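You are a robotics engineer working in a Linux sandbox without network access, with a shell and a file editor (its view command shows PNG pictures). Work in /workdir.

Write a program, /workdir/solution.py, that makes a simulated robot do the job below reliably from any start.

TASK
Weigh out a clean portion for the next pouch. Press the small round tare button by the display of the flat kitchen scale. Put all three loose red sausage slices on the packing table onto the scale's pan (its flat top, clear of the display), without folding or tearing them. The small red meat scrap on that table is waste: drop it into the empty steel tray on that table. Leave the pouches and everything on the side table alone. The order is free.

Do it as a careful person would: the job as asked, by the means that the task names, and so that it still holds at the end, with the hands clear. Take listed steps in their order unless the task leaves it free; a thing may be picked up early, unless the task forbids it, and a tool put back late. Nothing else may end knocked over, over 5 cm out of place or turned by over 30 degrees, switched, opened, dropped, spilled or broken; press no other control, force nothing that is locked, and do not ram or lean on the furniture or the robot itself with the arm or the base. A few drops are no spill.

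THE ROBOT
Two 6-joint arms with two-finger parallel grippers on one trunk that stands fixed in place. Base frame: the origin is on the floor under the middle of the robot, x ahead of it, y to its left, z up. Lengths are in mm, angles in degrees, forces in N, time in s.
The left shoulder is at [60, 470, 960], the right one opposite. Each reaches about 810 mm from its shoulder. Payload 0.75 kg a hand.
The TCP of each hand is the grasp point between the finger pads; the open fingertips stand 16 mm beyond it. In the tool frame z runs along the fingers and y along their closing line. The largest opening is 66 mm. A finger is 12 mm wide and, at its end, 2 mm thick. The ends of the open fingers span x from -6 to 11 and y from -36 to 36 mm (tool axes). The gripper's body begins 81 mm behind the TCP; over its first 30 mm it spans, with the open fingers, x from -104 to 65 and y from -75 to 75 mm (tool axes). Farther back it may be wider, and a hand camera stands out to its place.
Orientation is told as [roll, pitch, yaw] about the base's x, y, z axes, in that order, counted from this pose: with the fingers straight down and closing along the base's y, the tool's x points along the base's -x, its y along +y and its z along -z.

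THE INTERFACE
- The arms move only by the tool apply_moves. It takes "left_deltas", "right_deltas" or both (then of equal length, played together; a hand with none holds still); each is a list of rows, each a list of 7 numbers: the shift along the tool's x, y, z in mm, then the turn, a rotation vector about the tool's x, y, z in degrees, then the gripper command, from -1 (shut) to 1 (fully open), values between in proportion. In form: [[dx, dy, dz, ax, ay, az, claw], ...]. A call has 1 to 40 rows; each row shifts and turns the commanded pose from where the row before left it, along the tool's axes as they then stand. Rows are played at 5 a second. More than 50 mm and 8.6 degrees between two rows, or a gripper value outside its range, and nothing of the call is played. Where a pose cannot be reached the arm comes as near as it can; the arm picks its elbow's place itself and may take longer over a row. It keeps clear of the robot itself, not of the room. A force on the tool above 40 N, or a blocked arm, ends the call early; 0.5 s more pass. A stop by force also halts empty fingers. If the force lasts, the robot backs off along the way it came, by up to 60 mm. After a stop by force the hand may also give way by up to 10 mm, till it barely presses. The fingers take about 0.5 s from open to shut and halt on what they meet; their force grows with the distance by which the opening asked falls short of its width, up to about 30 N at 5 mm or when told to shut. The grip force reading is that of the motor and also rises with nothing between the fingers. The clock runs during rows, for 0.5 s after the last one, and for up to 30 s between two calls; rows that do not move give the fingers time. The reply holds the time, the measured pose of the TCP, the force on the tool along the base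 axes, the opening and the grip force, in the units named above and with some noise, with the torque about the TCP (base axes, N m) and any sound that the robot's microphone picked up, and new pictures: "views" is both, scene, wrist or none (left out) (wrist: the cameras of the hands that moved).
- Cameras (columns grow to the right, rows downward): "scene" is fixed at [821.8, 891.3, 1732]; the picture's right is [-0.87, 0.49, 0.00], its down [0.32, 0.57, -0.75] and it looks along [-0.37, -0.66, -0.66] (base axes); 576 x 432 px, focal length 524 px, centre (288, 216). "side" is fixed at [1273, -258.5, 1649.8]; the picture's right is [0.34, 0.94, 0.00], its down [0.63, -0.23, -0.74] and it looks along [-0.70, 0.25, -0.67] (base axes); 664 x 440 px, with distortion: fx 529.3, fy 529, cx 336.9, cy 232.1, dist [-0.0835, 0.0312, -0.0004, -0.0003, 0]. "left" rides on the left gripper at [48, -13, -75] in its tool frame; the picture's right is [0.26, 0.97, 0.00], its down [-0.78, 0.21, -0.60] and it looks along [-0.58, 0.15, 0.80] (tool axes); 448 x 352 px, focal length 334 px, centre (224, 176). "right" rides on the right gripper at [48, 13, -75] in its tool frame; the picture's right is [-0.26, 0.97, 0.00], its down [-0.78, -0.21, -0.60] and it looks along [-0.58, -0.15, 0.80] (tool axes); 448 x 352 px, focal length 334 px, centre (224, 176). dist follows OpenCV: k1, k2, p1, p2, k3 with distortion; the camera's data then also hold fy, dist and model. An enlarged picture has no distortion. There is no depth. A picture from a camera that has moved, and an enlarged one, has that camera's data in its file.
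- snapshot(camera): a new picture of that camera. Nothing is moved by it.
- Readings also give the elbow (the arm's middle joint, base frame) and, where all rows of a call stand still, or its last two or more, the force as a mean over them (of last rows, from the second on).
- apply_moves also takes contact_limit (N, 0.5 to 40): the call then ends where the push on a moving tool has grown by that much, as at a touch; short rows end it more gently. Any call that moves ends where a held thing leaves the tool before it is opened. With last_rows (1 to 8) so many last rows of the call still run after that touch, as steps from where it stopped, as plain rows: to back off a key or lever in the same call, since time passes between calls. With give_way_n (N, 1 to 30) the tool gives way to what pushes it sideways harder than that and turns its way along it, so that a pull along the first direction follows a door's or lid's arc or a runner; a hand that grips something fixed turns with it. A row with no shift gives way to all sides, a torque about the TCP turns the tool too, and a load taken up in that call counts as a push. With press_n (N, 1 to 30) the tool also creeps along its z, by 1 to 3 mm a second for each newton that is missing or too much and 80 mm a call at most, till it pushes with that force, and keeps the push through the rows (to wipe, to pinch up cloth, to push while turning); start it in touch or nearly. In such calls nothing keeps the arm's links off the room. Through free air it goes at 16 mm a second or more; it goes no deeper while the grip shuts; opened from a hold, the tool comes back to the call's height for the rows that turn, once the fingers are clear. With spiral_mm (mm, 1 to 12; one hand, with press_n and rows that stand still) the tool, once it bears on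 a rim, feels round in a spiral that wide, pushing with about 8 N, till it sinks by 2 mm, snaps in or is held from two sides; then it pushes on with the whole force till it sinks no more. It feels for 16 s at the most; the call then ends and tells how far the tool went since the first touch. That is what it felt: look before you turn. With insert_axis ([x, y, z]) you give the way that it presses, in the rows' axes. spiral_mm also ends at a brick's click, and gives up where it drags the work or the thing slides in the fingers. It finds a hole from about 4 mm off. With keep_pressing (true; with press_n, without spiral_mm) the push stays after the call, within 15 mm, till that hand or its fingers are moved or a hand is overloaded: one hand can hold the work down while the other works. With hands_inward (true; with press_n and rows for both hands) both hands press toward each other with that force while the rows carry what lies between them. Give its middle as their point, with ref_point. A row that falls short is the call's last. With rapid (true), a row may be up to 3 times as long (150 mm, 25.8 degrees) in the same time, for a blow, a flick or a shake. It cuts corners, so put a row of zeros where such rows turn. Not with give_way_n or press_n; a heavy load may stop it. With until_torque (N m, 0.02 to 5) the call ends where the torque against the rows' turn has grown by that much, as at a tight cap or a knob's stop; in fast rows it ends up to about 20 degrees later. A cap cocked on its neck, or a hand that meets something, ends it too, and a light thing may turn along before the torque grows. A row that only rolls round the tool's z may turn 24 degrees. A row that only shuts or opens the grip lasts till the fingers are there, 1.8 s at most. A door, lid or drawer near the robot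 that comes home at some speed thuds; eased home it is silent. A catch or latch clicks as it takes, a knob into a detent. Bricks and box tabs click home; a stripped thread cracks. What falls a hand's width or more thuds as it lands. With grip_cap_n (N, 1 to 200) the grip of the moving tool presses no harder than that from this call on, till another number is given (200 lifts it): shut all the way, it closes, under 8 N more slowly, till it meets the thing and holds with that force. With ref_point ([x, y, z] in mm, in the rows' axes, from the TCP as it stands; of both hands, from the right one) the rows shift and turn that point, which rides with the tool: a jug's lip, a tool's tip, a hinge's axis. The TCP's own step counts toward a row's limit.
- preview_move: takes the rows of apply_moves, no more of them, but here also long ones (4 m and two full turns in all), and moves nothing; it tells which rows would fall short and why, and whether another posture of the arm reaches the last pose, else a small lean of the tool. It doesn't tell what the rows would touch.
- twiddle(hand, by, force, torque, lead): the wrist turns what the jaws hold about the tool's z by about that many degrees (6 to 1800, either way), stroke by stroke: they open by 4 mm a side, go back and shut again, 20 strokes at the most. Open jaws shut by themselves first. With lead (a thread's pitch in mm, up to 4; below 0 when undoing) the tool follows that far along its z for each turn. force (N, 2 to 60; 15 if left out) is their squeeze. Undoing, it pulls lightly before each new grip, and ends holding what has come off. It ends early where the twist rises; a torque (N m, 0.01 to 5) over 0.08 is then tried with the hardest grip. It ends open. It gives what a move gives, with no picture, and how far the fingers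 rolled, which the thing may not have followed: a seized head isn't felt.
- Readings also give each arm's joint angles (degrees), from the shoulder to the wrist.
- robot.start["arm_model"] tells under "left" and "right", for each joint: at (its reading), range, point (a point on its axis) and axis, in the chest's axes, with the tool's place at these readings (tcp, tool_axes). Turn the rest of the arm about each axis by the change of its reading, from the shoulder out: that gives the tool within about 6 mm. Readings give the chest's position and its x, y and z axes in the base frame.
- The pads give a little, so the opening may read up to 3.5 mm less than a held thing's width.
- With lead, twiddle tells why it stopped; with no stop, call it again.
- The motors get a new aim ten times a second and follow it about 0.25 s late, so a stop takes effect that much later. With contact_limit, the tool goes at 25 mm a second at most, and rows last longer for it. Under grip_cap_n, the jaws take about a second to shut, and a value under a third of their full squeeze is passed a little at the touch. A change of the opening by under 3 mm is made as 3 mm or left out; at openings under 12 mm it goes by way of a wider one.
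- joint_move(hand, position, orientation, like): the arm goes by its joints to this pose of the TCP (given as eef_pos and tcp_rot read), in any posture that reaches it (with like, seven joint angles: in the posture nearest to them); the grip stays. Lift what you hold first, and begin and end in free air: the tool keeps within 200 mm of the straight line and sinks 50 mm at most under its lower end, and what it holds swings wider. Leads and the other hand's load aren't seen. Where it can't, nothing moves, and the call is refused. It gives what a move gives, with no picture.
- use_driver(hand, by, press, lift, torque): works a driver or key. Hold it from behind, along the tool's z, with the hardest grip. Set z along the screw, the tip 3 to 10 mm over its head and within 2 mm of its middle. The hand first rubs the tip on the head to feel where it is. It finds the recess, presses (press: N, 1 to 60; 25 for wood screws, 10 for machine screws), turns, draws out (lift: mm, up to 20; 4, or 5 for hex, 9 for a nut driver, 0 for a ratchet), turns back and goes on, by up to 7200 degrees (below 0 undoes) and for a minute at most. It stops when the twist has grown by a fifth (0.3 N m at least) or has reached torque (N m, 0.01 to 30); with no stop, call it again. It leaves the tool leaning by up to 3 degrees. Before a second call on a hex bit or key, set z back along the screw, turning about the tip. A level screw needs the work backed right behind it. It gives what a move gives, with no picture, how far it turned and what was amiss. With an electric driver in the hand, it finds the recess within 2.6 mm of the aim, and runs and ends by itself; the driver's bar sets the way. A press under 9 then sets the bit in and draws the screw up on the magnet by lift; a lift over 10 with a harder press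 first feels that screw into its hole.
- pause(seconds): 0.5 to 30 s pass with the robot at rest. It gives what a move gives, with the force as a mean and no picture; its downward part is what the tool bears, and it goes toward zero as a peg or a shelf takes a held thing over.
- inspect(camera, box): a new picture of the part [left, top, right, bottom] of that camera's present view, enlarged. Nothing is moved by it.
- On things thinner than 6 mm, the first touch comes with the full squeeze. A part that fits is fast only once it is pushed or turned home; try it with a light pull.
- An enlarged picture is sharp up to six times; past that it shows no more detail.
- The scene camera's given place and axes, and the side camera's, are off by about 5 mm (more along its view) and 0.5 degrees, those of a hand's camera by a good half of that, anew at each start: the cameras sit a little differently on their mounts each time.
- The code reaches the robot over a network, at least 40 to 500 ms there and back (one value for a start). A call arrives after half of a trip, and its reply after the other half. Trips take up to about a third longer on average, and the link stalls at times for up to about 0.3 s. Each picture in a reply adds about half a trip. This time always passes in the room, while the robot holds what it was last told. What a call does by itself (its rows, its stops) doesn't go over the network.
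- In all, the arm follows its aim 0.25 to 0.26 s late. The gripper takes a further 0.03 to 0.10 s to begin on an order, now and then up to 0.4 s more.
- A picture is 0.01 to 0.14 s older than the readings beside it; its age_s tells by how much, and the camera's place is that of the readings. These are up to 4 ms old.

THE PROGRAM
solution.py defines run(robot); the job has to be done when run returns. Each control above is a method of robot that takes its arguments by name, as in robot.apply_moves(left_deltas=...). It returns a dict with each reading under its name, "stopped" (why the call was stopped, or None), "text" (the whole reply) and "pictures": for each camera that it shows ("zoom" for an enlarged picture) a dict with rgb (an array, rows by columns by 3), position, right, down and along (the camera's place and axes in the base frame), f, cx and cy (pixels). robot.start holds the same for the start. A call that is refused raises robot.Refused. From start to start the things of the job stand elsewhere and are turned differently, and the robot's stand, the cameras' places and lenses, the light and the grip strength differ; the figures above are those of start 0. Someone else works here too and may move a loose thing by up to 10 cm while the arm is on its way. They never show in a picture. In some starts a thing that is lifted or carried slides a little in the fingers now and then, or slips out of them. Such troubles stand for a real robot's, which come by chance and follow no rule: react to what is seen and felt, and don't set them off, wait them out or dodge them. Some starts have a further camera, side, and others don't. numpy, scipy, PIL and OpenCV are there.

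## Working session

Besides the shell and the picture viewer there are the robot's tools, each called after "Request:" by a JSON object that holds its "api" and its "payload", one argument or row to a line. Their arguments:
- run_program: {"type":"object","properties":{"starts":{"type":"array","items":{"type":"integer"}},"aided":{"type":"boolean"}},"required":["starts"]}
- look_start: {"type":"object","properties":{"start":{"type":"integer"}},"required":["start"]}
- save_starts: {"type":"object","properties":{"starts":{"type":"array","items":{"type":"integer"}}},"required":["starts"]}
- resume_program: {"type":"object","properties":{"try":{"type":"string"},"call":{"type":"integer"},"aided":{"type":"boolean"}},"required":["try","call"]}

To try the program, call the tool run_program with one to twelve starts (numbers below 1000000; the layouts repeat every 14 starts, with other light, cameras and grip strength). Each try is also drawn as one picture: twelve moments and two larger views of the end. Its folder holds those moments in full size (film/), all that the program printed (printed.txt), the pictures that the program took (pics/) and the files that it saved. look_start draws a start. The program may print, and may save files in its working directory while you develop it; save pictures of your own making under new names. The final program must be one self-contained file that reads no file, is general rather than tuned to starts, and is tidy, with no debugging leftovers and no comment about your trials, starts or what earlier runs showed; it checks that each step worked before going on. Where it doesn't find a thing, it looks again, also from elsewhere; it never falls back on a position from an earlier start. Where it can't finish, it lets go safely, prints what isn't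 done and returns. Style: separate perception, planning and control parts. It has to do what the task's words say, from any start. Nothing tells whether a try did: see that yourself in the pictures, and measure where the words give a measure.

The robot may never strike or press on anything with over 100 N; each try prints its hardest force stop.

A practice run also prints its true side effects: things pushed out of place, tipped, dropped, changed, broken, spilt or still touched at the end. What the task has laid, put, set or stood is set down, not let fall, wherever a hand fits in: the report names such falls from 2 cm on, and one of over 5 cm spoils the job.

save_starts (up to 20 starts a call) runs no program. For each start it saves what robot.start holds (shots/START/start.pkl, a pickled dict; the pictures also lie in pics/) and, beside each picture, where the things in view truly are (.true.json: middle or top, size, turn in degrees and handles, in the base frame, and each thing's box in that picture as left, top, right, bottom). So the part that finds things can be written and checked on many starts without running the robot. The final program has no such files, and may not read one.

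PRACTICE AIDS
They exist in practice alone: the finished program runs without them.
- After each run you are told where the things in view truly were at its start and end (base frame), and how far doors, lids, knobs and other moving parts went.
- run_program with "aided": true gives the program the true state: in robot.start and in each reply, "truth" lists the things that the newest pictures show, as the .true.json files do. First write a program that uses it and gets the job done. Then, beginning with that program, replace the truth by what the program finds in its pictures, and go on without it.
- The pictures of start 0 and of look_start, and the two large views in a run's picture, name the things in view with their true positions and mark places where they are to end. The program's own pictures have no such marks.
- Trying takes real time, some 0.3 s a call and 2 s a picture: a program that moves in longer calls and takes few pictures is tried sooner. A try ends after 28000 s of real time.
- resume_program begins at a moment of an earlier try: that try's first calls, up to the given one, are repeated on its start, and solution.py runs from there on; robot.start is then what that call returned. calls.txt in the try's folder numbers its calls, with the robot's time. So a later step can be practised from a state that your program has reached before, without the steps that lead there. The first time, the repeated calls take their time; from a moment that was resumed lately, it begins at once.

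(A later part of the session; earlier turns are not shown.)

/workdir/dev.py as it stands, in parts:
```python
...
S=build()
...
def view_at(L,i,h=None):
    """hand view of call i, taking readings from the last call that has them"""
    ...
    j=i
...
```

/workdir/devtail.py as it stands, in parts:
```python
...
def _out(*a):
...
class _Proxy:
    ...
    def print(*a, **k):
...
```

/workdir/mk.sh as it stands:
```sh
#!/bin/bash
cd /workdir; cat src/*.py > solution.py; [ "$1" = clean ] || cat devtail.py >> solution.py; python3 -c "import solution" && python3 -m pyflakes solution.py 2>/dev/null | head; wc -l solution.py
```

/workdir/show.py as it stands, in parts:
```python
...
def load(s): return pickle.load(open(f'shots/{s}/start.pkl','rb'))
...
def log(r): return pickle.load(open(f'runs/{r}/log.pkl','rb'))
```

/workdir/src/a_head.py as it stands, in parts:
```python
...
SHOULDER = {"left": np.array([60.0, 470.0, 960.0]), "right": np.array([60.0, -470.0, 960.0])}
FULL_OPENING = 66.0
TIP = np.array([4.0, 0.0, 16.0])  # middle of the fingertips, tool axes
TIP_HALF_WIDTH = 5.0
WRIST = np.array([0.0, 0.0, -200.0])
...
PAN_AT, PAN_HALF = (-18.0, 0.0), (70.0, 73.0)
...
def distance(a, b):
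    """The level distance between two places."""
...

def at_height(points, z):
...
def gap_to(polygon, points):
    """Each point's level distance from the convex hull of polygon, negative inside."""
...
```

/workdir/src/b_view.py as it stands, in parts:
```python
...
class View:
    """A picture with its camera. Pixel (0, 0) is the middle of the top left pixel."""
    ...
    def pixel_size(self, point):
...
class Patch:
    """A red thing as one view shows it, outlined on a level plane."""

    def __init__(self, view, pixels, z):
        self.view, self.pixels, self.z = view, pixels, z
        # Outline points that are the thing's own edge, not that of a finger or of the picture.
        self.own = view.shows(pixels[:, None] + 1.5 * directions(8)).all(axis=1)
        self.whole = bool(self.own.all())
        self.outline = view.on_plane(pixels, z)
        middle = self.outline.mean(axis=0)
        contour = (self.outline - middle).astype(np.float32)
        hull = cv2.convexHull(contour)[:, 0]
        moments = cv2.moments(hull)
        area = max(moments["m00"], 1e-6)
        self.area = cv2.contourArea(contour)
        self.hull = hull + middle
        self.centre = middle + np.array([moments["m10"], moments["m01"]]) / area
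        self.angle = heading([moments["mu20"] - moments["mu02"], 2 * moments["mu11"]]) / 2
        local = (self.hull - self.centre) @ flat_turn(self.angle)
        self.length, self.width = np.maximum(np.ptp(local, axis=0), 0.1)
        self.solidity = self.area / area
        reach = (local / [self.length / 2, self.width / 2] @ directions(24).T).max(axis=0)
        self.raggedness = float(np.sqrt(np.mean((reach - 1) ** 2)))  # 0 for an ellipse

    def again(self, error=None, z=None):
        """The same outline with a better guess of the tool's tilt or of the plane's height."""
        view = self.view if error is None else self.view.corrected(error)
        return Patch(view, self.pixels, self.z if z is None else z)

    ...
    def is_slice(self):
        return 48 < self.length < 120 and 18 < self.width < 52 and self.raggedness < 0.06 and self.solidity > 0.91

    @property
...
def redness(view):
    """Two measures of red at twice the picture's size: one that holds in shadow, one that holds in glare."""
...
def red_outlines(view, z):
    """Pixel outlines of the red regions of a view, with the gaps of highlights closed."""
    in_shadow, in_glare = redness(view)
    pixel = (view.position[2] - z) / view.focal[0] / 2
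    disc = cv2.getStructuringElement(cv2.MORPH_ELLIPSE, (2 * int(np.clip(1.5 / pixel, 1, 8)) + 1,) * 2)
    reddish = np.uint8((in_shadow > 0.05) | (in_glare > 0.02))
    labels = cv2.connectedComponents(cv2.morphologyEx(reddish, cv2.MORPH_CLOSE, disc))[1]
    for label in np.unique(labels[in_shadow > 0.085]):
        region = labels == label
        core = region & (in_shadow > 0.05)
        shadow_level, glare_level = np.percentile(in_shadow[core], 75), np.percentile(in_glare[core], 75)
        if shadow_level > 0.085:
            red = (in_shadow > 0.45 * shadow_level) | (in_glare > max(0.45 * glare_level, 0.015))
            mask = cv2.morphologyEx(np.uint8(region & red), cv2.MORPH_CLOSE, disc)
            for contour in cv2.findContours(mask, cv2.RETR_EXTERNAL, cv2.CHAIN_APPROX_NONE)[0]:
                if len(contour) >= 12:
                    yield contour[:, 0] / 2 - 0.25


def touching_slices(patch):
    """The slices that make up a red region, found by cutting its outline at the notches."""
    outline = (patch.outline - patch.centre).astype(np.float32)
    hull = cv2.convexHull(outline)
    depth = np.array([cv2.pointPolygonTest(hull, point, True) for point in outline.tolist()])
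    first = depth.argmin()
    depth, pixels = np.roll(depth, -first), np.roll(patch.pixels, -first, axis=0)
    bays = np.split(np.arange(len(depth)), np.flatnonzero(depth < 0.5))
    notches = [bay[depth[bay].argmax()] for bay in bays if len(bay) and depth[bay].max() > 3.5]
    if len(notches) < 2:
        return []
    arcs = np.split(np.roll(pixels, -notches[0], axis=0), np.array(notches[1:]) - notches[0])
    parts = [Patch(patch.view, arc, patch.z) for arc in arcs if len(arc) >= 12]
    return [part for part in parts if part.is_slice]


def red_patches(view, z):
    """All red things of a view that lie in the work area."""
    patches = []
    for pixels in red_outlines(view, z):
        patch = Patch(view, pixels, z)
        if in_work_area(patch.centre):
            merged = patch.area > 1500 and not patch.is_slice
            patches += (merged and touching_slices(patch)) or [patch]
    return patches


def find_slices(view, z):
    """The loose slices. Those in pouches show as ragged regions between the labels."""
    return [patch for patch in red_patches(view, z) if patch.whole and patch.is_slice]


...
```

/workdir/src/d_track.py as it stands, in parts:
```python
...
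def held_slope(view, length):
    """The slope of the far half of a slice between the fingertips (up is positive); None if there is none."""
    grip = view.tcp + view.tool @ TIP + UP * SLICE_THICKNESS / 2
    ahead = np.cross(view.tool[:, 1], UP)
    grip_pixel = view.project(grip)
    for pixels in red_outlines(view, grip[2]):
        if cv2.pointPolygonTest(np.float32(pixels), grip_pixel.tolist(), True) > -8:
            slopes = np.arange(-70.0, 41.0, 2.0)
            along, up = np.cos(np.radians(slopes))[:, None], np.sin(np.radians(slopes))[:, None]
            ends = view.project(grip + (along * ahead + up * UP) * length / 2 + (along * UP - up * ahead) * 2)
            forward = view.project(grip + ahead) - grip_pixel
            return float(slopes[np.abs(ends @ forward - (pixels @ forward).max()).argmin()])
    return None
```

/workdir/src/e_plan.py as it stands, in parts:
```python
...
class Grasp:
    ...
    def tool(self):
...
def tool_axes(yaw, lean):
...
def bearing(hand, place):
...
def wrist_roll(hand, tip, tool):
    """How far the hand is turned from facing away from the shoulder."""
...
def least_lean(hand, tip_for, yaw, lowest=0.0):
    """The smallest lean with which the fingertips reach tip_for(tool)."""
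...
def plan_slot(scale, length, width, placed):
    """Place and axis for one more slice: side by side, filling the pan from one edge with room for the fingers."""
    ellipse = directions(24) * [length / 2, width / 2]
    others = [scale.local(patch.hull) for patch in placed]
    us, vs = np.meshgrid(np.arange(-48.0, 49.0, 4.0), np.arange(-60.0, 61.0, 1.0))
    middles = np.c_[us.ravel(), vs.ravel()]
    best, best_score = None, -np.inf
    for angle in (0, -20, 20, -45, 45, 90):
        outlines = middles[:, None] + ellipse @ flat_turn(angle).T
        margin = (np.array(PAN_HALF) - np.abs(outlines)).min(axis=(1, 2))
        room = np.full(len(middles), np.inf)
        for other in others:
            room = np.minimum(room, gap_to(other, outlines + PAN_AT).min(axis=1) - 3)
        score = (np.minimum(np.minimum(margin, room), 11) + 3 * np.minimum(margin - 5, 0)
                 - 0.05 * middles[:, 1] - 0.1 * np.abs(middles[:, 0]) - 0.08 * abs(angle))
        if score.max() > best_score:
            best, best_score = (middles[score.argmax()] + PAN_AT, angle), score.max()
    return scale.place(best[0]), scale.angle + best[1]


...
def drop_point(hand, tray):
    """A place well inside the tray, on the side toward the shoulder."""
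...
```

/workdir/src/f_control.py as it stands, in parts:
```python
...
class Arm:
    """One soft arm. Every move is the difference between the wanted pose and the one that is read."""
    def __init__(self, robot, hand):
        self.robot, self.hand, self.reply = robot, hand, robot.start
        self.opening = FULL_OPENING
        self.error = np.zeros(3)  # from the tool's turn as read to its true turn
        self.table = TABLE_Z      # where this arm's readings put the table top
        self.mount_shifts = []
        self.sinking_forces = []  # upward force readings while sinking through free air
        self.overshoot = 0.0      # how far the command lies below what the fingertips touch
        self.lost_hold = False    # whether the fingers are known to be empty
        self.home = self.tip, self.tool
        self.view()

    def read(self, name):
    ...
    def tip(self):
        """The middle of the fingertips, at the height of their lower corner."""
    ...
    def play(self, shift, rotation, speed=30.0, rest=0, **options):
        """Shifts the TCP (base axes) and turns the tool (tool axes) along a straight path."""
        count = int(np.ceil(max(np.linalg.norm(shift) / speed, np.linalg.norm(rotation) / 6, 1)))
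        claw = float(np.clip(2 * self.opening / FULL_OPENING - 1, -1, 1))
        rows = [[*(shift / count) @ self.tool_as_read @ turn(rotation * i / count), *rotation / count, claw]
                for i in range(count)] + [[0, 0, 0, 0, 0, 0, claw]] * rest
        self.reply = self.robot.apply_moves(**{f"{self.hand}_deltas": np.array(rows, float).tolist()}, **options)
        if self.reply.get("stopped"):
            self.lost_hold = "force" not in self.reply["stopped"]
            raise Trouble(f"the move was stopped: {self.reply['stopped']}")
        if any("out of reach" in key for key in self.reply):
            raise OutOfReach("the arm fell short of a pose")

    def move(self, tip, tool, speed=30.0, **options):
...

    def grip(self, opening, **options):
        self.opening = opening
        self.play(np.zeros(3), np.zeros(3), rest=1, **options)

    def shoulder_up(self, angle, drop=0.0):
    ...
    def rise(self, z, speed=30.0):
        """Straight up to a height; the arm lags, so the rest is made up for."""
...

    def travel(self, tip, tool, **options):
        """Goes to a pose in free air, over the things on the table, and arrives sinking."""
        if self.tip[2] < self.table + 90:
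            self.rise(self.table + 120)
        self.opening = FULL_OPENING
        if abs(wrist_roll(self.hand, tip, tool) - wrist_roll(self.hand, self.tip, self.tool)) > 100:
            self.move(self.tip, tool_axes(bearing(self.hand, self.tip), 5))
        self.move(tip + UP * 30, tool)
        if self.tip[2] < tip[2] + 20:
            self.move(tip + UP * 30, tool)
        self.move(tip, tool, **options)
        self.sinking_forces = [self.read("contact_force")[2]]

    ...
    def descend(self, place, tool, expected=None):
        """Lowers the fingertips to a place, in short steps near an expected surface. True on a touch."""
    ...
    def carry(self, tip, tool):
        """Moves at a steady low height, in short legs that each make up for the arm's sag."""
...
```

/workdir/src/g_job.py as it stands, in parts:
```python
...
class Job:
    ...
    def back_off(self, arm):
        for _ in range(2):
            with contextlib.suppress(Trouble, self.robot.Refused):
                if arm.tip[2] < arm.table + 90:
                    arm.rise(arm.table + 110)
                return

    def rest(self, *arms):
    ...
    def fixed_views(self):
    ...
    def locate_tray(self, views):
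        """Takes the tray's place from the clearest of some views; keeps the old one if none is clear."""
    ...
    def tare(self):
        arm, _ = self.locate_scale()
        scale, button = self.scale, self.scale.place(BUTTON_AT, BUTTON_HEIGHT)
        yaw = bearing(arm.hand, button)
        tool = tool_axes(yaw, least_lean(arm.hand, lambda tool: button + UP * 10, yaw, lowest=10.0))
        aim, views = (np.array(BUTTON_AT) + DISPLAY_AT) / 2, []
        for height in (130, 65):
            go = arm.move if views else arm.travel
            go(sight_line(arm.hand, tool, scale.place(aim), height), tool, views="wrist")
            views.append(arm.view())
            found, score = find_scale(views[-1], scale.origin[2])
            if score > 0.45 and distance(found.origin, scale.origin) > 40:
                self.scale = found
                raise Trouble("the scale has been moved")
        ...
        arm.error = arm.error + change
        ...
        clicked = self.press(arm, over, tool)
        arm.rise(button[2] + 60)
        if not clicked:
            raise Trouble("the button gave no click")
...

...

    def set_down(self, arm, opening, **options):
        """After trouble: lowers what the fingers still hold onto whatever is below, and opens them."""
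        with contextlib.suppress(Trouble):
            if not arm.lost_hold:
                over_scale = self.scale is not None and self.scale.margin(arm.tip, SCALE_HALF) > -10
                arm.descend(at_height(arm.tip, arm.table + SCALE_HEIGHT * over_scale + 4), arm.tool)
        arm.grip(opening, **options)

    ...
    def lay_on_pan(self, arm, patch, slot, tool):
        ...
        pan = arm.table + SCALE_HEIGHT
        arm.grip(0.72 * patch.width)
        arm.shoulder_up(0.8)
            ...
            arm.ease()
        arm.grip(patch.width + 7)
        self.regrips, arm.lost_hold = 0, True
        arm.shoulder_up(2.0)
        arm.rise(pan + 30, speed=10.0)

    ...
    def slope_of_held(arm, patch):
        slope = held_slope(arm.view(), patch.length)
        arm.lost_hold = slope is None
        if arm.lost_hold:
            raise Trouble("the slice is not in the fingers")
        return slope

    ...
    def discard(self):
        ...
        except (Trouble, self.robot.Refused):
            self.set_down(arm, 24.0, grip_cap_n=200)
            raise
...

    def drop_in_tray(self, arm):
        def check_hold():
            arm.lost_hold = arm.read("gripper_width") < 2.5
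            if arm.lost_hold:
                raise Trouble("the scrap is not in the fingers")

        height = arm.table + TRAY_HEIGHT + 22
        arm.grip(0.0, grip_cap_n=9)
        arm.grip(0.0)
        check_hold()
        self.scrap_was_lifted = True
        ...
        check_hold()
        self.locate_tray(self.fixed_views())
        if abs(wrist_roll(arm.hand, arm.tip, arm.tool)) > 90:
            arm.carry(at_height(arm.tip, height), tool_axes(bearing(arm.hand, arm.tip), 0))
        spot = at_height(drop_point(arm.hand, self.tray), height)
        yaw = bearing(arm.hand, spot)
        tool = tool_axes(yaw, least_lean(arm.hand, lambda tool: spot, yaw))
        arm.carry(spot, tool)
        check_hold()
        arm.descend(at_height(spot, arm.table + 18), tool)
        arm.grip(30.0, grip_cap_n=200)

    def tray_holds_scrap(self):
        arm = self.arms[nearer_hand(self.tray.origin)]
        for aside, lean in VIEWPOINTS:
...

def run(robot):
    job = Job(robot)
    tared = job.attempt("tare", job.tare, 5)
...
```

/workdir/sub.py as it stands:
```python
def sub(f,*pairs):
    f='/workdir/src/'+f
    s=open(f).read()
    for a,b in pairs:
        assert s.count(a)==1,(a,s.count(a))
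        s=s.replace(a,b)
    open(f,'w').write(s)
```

View /workdir/v/a.png

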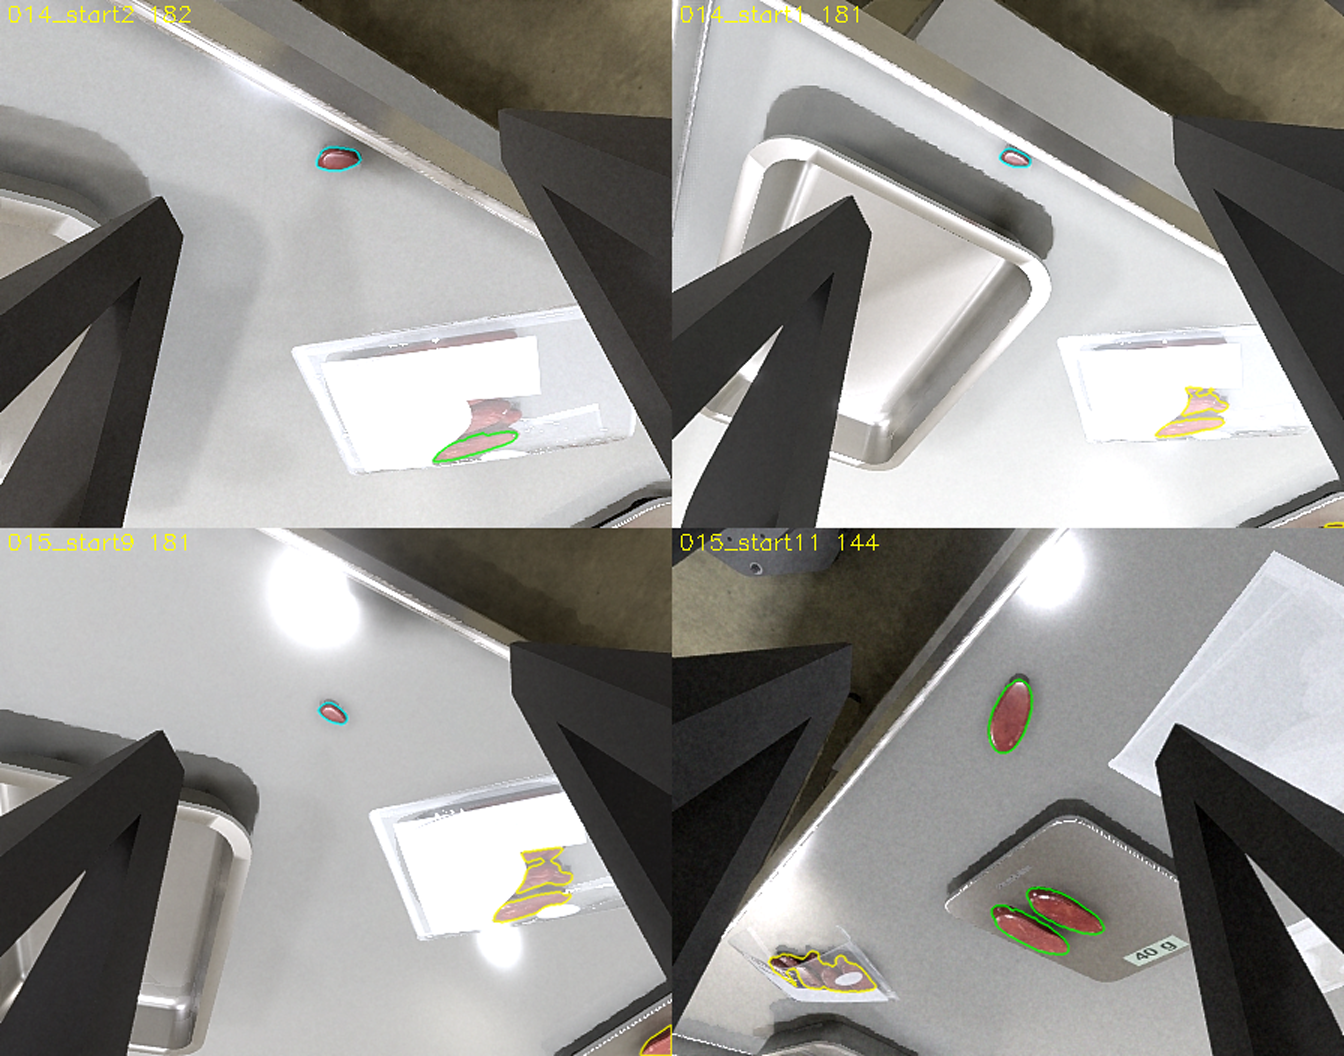

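```bash
cd /workdir && cat > t.py <<'EOF'
from dev import *
import pickle
rows=[]
def feats(v,p,red):
    m=np.zeros(v.free.shape,np.uint8); cv2.fillPoly(m,[np.int32(p.pixels.round())],1)
    px=v.pixel_size(S.at_height(p.centre,p.z))
    d=cv2.distanceTransform(1-m,cv2.DIST_L2,3)*px
    ring=(d>max(3,2*px))&(d<max(3,2*px)+9)&(v.free>0)
    b=v.rgb.mean(axis=2)
    r=cv2.resize(red,v.free.shape[::-1],interpolation=cv2.INTER_AREA)
    lo,hi=np.percentile(np.log(b[ring]+10),[25,85])
    return [np.percentile(r[m>0],75),np.mean(r[ring]>0.04),hi-lo,np.mean(b[ring]>1.35*np.median(b[v.free>0]))]
def do(v,r,i,off,fixed):
    red=S.redness(v)[0]
    for p in S.red_patches(v,853.5):
        if p.whole and 45<p.length<125 and 17<p.width<55 and p.raggedness<0.1 and p.solidity>0.85:
            kind='pan' if 450+off<p.centre[0]<640+off and 120<p.centre[1]<380 else 'table' if p.centre[0]<=450+off and 150<p.centre[1]<430 else 'other'
            rows.append((kind+fixed,r,i,p.raggedness,p.solidity,*feats(v,p,red),*p.centre))
for r in sorted(glob.glob('runs/01[1-5]_*')):
    r=r[5:]; L=log(r)
    for i,e in enumerate(L):
        o=e[-1]
        for h in o.get('pictures',{}):
            off=50 if r.endswith('t11') else 0
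            if h in('left','right'):
                if i==0: continue
                v=view_at(L,i,h)
                if v.tcp[2]>=920: do(v,r,i,off,'')
            elif h!='zoom': do(S.View(o['pictures'][h]),r,i,off,'F')
for s in range(34):
    if os.path.exists(f'shots/{s}/start.pkl'):
        st=pickle.load(open(f'shots/{s}/start.pkl','rb'))
        for h in('scene','side'): do(S.View(st['pictures'][h]),f's{s}',h,50*(s%14==11),'F')
np.set_printoptions(precision=3)
for k in('table','pan','other','tableF','panF','otherF'):
    a=np.array([x[3:9] for x in rows if x[0]==k])
    print(k,len(a))
    if len(a): print(np.percentile(a,[0,5,50,95,100],axis=0))
for x in sorted([x for x in rows if 'other' in x[0]],key=lambda x:x[3])[:25]: print(x[:3],np.round(x[3:],3))
EOF
python3 t.py
```

```text
table 334
[[0.014 0.889 0.129 0.    0.037 0.   ]
 [0.018 0.982 0.199 0.    0.051 0.   ]
 [0.024 0.988 0.268 0.    0.094 0.   ]
 [0.032 0.992 0.313 0.022 0.553 0.117]
 [0.057 0.993 0.33  0.039 0.795 0.257]]
pan 416
[[0.022 0.947 0.219 0.    0.054 0.   ]
 [0.027 0.967 0.234 0.    0.081 0.   ]
 [0.045 0.98  0.256 0.    0.256 0.   ]
 [0.062 0.986 0.32  0.166 0.564 0.617]
 [0.067 0.988 0.323 0.248 0.598 0.936]]
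other 19
[[0.059 0.872 0.087 0.041 0.292 0.364]
 [0.063 0.872 0.089 0.099 0.294 0.367]
 [0.078 0.897 0.093 0.138 0.35  0.428]
 [0.084 0.943 0.094 0.192 0.407 0.481]
 [0.085 0.944 0.094 0.193 0.418 0.505]]
tableF 463
[[0.014 0.941 0.118 0.    0.026 0.   ]
 [0.02  0.954 0.214 0.    0.04  0.   ]
 [0.031 0.97  0.271 0.043 0.085 0.   ]
 [0.052 0.981 0.314 0.127 0.432 0.024]
 [0.077 0.986 0.325 0.213 0.758 0.512]]
panF 339
[[0.019 0.917 0.16  0.    0.036 0.   ]
 [0.029 0.952 0.212 0.    0.062 0.   ]
 [0.051 0.971 0.266 0.048 0.156 0.   ]
 [0.067 0.978 0.31  0.29  0.36  0.741]
 [0.095 0.988 0.327 0.524 0.648 1.   ]]
otherF 15
[[0.051 0.852 0.08  0.    0.242 0.508]
 [0.054 0.854 0.08  0.    0.243 0.513]
 [0.064 0.903 0.082 0.022 0.26  0.674]
 [0.098 0.917 0.099 0.029 0.393 0.694]
 [0.099 0.922 0.099 0.029 0.41  0.701]]
('otherF', '015_start13', 40) [  0.051   0.91    0.081   0.029   0.282   0.662 703.195 606.646]
('otherF', '014_start7', 126) [  0.055   0.852   0.099   0.      0.35    0.524 648.112 653.738]
('other', '014_start2', 182) [  0.059   0.944   0.087   0.158   0.292   0.364 448.564  14.492]
('otherF', '015_start13', 134) [  0.059   0.903   0.084   0.022   0.258   0.676 702.753 607.332]
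('otherF', '014_start7', 1) [  0.061   0.855   0.099   0.      0.365   0.516 648.344 653.942]
('otherF', 's23', 'scene') [  0.061   0.874   0.096   0.004   0.35    0.508 655.586 620.269]
('otherF', '015_start13', 87) [  0.063   0.913   0.08    0.022   0.244   0.681 702.57  607.445]
('otherF', '015_start13', 185) [  0.063   0.903   0.081   0.022   0.261   0.672 702.9   607.192]
('other', '014_start1', 181) [  0.064   0.943   0.089   0.12    0.308   0.391 446.095  21.271]
('otherF', '015_start13', 232) [  0.064   0.916   0.08    0.022   0.252   0.701 702.692 607.315]
('otherF', '015_start13', 1) [  0.068   0.912   0.081   0.029   0.25    0.674 702.436 607.461]
('otherF', '015_start13', 184) [  0.068   0.915   0.082   0.022   0.242   0.659 703.283 606.858]
('otherF', '015_start13', 0) [  0.069   0.903   0.081   0.029   0.247   0.674 702.89  607.287]
('otherF', 's13', 'scene') [  0.069   0.903   0.081   0.029   0.247   0.674 702.89  607.287]
('other', '013_start1', 236) [  0.073   0.899   0.094   0.139   0.363   0.431 447.022  26.217]
('otherF', '015_start13', 211) [  0.073   0.922   0.082   0.022   0.26    0.669 703.341 606.944]
('other', '013_start2', 207) [  0.074   0.882   0.094   0.192   0.35    0.372 456.501   8.057]
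('other', '015_start9', 181) [  0.075   0.916   0.089   0.149   0.418   0.478 454.99   33.093]
('other', '015_start9', 185) [  0.075   0.896   0.092   0.105   0.406   0.389 453.517  32.442]
('other', '013_start2', 183) [  0.076   0.876   0.093   0.193   0.35    0.37  455.902   8.37 ]
('other', '013_start2', 195) [  0.076   0.872   0.093   0.191   0.35    0.367 456.298   7.96 ]
('other', '015_start9', 186) [  0.076   0.897   0.092   0.041   0.381   0.402 454.917  37.467]
('other', '013_start2', 198) [  0.078   0.872   0.093   0.191   0.349   0.37  456.578   8.16 ]
('other', '013_start1', 239) [  0.081   0.9     0.094   0.124   0.359   0.438 447.27   26.744]
('other', '013_start1', 202) [  0.082   0.915   0.093   0.124   0.359   0.505 447.171  22.381]
```

```bash
cd /workdir && cp -r src src_v2 && cat > t.py <<'EOF'
from sub import sub
sub('b_view.py',
('''    def __init__(self, view, pixels, z):
        self.view, self.pixels, self.z = view, pixels, z
''','''    def __init__(self, view, pixels, colour, z):
        self.view, self.pixels, self.z = view, pixels, z
        self.colour = colour  # how deep its red is; behind a pouch's film meat looks pale
'''),
('return Patch(view, self.pixels, self.z if z is None else z)','return Patch(view, self.pixels, self.colour, self.z if z is None else z)'),
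('''        return 48 < self.length < 120 and 18 < self.width < 52 and self.raggedness < 0.06 and self.solidity > 0.91
''','''        oval = self.raggedness < 0.08 and self.solidity > 0.91
        return oval and self.colour > 0.12 and 48 < self.length < 120 and 18 < self.width < 52
'''),
('"""Pixel outlines of the red regions of a view, with the gaps of highlights closed."""','"""Pixel outline and depth of colour of each red region, with the gaps of highlights closed."""'),
('yield contour[:, 0] / 2 - 0.25','yield contour[:, 0] / 2 - 0.25, shadow_level'),
('Patch(patch.view, arc, patch.z)','Patch(patch.view, arc, patch.colour, patch.z)'),
('''    for pixels in red_outlines(view, z):
        patch = Patch(view, pixels, z)
''','''    for pixels, colour in red_outlines(view, z):
        patch = Patch(view, pixels, colour, z)
'''),
('"""The loose slices. Those in pouches show as ragged regions between the labels."""','"""The loose slices. Those in pouches show as pale, ragged regions between the labels."""'),
)
sub('d_track.py',('for pixels in red_outlines(view, grip[2]):','for pixels, _ in red_outlines(view, grip[2]):'))
sub('e_plan.py',('gap_to(other, outlines + PAN_AT).min(axis=1) - 3)','gap_to(other, outlines + PAN_AT).min(axis=1) - 1)'))
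sub('f_control.py',
('''        self.lost_hold = False    # whether the fingers are known to be empty
''','''        self.holding = False      # whether something may be between the fingers
'''),
('''            self.lost_hold = "force" not in self.reply["stopped"]
''','''            self.holding &= "left the tool" not in self.reply["stopped"]
'''),
('''    def grip(self, opening, **options):
        self.opening = opening
        self.play(np.zeros(3), np.zeros(3), rest=1, **options)
''','''    def pinch(self, opening, cap=NO_GRIP_CAP):
        self.opening, self.holding = opening, True
        self.play(np.zeros(3), np.zeros(3), rest=1, grip_cap_n=cap)

    def let_go(self, opening):
        self.opening, self.holding = opening, False
        self.play(np.zeros(3), np.zeros(3), rest=1, grip_cap_n=NO_GRIP_CAP)
'''),
('''    def travel(self, tip, tool, **options):
        """Goes to a pose in free air, over the things on the table, and arrives sinking."""
        if self.tip[2] < self.table + 90:
            self.rise(self.table + 120)
''','''    def withdraw(self):
        """Draws the hand back along its fingers until it is above everything on the table."""
        for _ in range(3):
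            if self.tip[2] > self.table + 90:
                return
            back = self.tool[:, 2] / self.tool[2, 2]
            self.move(self.tip + back * (self.table + 120 + self.overshoot - self.tip[2]), self.tool)

    def travel(self, tip, tool, **options):
        """Goes to a pose in free air, over the things on the table, and arrives sinking."""
        self.withdraw()
'''),
)
sub('a_head.py',('FULL_OPENING = 66.0\n','FULL_OPENING = 66.0\nNO_GRIP_CAP = 200\n'))
sub('g_job.py',
('''                if arm.tip[2] < arm.table + 90:
                    arm.rise(arm.table + 110)
                return
''','''                arm.withdraw()
                return
'''),
('        arm.rise(button[2] + 60)\n','        arm.rise(button[2] + 15)\n'),
('''    def set_down(self, arm, opening, **options):''','''    def set_down(self, arm, opening):'''),
('''            if not arm.lost_hold:''','''            if arm.holding:'''),
('''        arm.grip(opening, **options)''','''        arm.let_go(opening)'''),
('arm.grip(0.72 * patch.width)','arm.pinch(0.72 * patch.width)'),
('''        arm.grip(patch.width + 7)
        self.regrips, arm.lost_hold = 0, True
''','''        arm.let_go(patch.width + 7)
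        self.regrips = 0
'''),
('''        arm.lost_hold = slope is None
        if arm.lost_hold:
''','''        arm.holding = slope is not None
        if not arm.holding:
'''),
('self.set_down(arm, 24.0, grip_cap_n=200)','self.set_down(arm, 24.0)'),
('''            arm.lost_hold = arm.read("gripper_width") < 2.5
            if arm.lost_hold:
''','''            arm.holding = bool(arm.read("gripper_width") > 2.5)
            if not arm.holding:
'''),
('''        arm.grip(0.0, grip_cap_n=9)
        arm.grip(0.0)
''','''        arm.pinch(0.0, cap=9)
        arm.pinch(0.0, cap=9)
'''),
('arm.grip(30.0, grip_cap_n=200)','arm.let_go(30.0)'),
)
EOF
python3 t.py; grep -n "grip\b\|lost_hold\|\.grip(" src/*.py; grep -h "drop_in_tray" runs/015_start4/out.txt | cut -c1-170 | head -30
```

```text
src/d_track.py:30:    grip = view.tcp + view.tool @ TIP + UP * SLICE_THICKNESS / 2
src/d_track.py:32:    grip_pixel = view.project(grip)
src/d_track.py:33:    for pixels, _ in red_outlines(view, grip[2]):
src/d_track.py:37:            ends = view.project(grip + (along * ahead + up * UP) * length / 2 + (along * UP - up * ahead) * 2)
src/d_track.py:38:            forward = view.project(grip + ahead) - grip_pixel
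197 grip<drop_in_tray<discard 242.8 r [0. 0. 0. 0. 0. 0.] [377.1, -228.0, 867.2] [3.1, 0.9, -25.9] F [11.9, 6.8, 2.7] w 8.0 15.5    
198 grip<drop_in_tray<discard 243.9 r [0. 0. 0. 0. 0. 0.] [377.1, -228.0, 867.2] [3.2, 0.9, -25.8] F [11.0, 7.3, 1.5] w 8.0 15.0    
199 shoulder_up<drop_in_tray<discard 244.9 r [-0.5  1.4 -5.5 -0.7 -0.4 -0. ] [376.7, -228.3, 867.3] [3.1, 1.0, -25.8] F [1.4, 2.0, -6.5] w 8.0 15.0    
200 move<rise<drop_in_tray<discard 246.8 r [  1.1   3.3 -61.6   0.    0.    0. ] [373.6, -229.3, 924.2] [3.0, 1.3, -25.8] F [0.9, -1.5, -10.2] w 8.0 14.7    
201 move<rise<drop_in_tray<discard 247.8 r [-2.2  2.5 -4.7 -0.1 -0.3 -0. ] [376.8, -228.5, 930.6] [2.9, 0.9, -25.8] F [-1.1, -1.3, -8.2] w 8.0 15.2    
202 fixed_views<locate_tray<drop_in_tray<discard None r [0 0 0 0 0 0] None None F None w None None  {'taken': ''} PIC 
203 move<carry<drop_in_tray<discard 250.0 r [-18.9   6.7   1.6  -0.5  -1.   -5.9] [396.4, -227.8, 943.4] [5.0, -1.2, -20.4] F [-12.6, -9.5, -2.5] w 8.0 15.3    
204 move<carry<drop_in_tray<discard 251.3 r [-20.3   1.5  14.7   0.9  -0.1  -6.2] [416.1, -232.5, 928.1] [3.5, -1.7, -14.1] F [-13.4, -6.6, -1.0] w 8.0 14.6    
205 move<carry<drop_in_tray<discard 252.6 r [-20.5   3.7  -0.4  -0.9  -1.2  -5.7] [438.8, -233.7, 930.6] [4.3, -3.4, -8.3] F [-14.9, -7.9, -3.6] w 8.0 15.0    
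206 move<carry<drop_in_tray<discard 253.7 r [-17.9   0.6   2.2  -0.4  -0.9  -5.7] [454.9, -234.4, 929.1] [4.4, -4.6, -2.7] F [-14.7, -7.3, -0.6] w 8.0 14.9    
207 move<carry<drop_in_tray<discard 254.9 r [-21.8  -2.    1.   -0.5  -1.1  -5.9] [476.4, -238.0, 928.8] [4.4, -6.2, 3.1] F [-15.0, -7.2, 0.6] w 8.0 15.2    
208 move<carry<drop_in_tray<discard 256.0 r [-20.1  -2.2   1.   -0.5  -1.   -5.9] [498.6, -236.4, 930.6] [3.9, -7.7, 9.0] F [-17.8, -8.1, -3.6] w 8.0 15.2    
209 move<carry<drop_in_tray<discard 257.2 r [-16.6  -7.2   2.4  -0.8  -0.9  -5.8] [516.1, -240.8, 930.5] [3.9, -9.1, 14.7] F [-17.9, -8.3, -3.2] w 8.0 14.7    
210 move<carry<drop_in_tray<discard 258.3 r [-18.7  -7.1   2.9  -0.5  -0.9  -5.9] [536.5, -242.9, 929.9] [3.7, -10.4, 20.6] F [-19.0, -8.3, -2.1] w 8.0 14.8    
211 move<carry<drop_in_tray<discard 259.5 r [-17.6  -8.5   2.4  -0.2  -1.   -5.9] [554.9, -242.1, 931.1] [2.7, -11.8, 26.5] F [-20.2, -9.6, -3.4] w 8.0 15.6    
212 move<sink<descend<drop_in_tray 260.6 r [ 1.4 -2.6  7.8 -0.1  0.1 -0. ] [559.3, -243.1, 926.9] [2.8, -12.2, 26.6] F [1.4, 1.8, 5.4] w 8.0 15.4    
213 move<sink<descend<drop_in_tray 261.8 r [4.8 0.3 7.2 0.  0.4 0.1] [557.0, -244.4, 919.5] [2.8, -11.7, 26.6] F [3.3, 2.4, 6.4] w 8.0 15.1    
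214 move<sink<descend<drop_in_tray 263.0 r [ 2.2  0.4  7.7  0.  -0.1  0.1] [556.3, -244.7, 911.8] [2.8, -11.7, 26.6] F [3.9, 0.9, 6.8] w 8.0 15.4    
215 move<sink<descend<drop_in_tray 264.1 r [ 1.4  0.4  7.9  0.  -0.1  0.1] [556.7, -244.6, 903.6] [2.8, -11.7, 26.5] F [3.6, 1.0, 6.6] w 8.0 14.8    
216 move<sink<descend<drop_in_tray 265.3 r [ 1.8  0.5  7.8 -0.  -0.  -0. ] [556.6, -244.1, 895.6] [2.9, -11.9, 26.3] F [3.6, 1.7, 4.8] w 8.0 15.2    
217 move<sink<descend<drop_in_tray 266.4 r [ 2.  -0.   7.8  0.   0.2 -0.2] [555.5, -244.2, 887.6] [2.9, -11.8, 26.4] F [2.9, 0.4, 5.2] w 8.0 15.2    
218 move<sink<descend<drop_in_tray 267.4 r [-0.4 -0.1  1.4  0.1  0.1 -0.1] [555.2, -244.9, 883.7] [2.9, -11.4, 26.4] F [-8.5, -4.4, 2.3] w 8.0 14.8    
219 grip<drop_in_tray<discard 268.8 r [0. 0. 0. 0. 0. 0.] [555.2, -244.7, 883.3] [2.6, -11.4, 26.5] F [-7.0, -3.9, 2.8] w 29.6 0.2    
```

```bash
cd /workdir && cat > t.py <<'EOF'
from sub import sub
sub('g_job.py',
('''        self.locate_tray(self.fixed_views())
        if abs(wrist_roll(arm.hand, arm.tip, arm.tool)) > 90:
            arm.carry(at_height(arm.tip, height), tool_axes(bearing(arm.hand, arm.tip), 0))
        spot = at_height(drop_point(arm.hand, self.tray), height)
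        yaw = bearing(arm.hand, spot)
        tool = tool_axes(yaw, least_lean(arm.hand, lambda tool: spot, yaw))
        arm.carry(spot, tool)
        check_hold()
        arm.descend(at_height(spot, arm.table + 18), tool)
''','''        if abs(wrist_roll(arm.hand, arm.tip, arm.tool)) > 90:
            arm.carry(at_height(arm.tip, height), tool_axes(bearing(arm.hand, arm.tip), 0))
        for _ in range(3):  # the tray may be moved meanwhile
            self.locate_tray(self.fixed_views())
            spot = at_height(drop_point(arm.hand, self.tray), height)
            if distance(spot, arm.tip) < 25:
                break
            yaw = bearing(arm.hand, spot)
            arm.carry(spot, tool_axes(yaw, least_lean(arm.hand, lambda tool: spot, yaw)))
            check_hold()
        arm.descend(at_height(arm.tip, arm.table + 18), arm.tool)
'''))
EOF
python3 t.py
python3 - <<'EOF'
s=open('/workdir/devtail.py').read()
s=s.replace("def run(robot):\n    np.set_printoptions","""PROVOKE = True
def _provoke(robot):
    import sys
    rng = np.random.default_rng(int(robot.start['pictures']['scene']['rgb'].sum()) % 100000)
    robot.start['pictures'].pop('side', None)
    plain, state = Arm.move, {'n': 0, 'leg': 0, 'at': int(rng.integers(1, 6))}
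    def move(self, tip, tool, *a, **k):
        fr = sys._getframe(1)
        if fr.f_code.co_name == 'carry' and fr.f_back.f_code.co_name == 'lay_on_pan' and state['n'] < 3:
            state['leg'] += 1
            if state['leg'] == state['at']:
                state.update(n=state['n'] + 1, at=state['at'] + int(rng.integers(7, 16)))
                _out('   PROVOKED slip at', self.tip.round())
                keep = self.opening; self.opening += 16
                try: plain(self, tip, tool, *a, **k)
                finally: self.opening = keep
                return
        plain(self, tip, tool, *a, **k)
    Arm.move = move
def run(robot):
    if PROVOKE: _provoke(robot)
    np.set_printoptions""")
open('/workdir/devtail.py','w').write(s)
EOF
./mk.sh
```

```text
1413 solution.py
```

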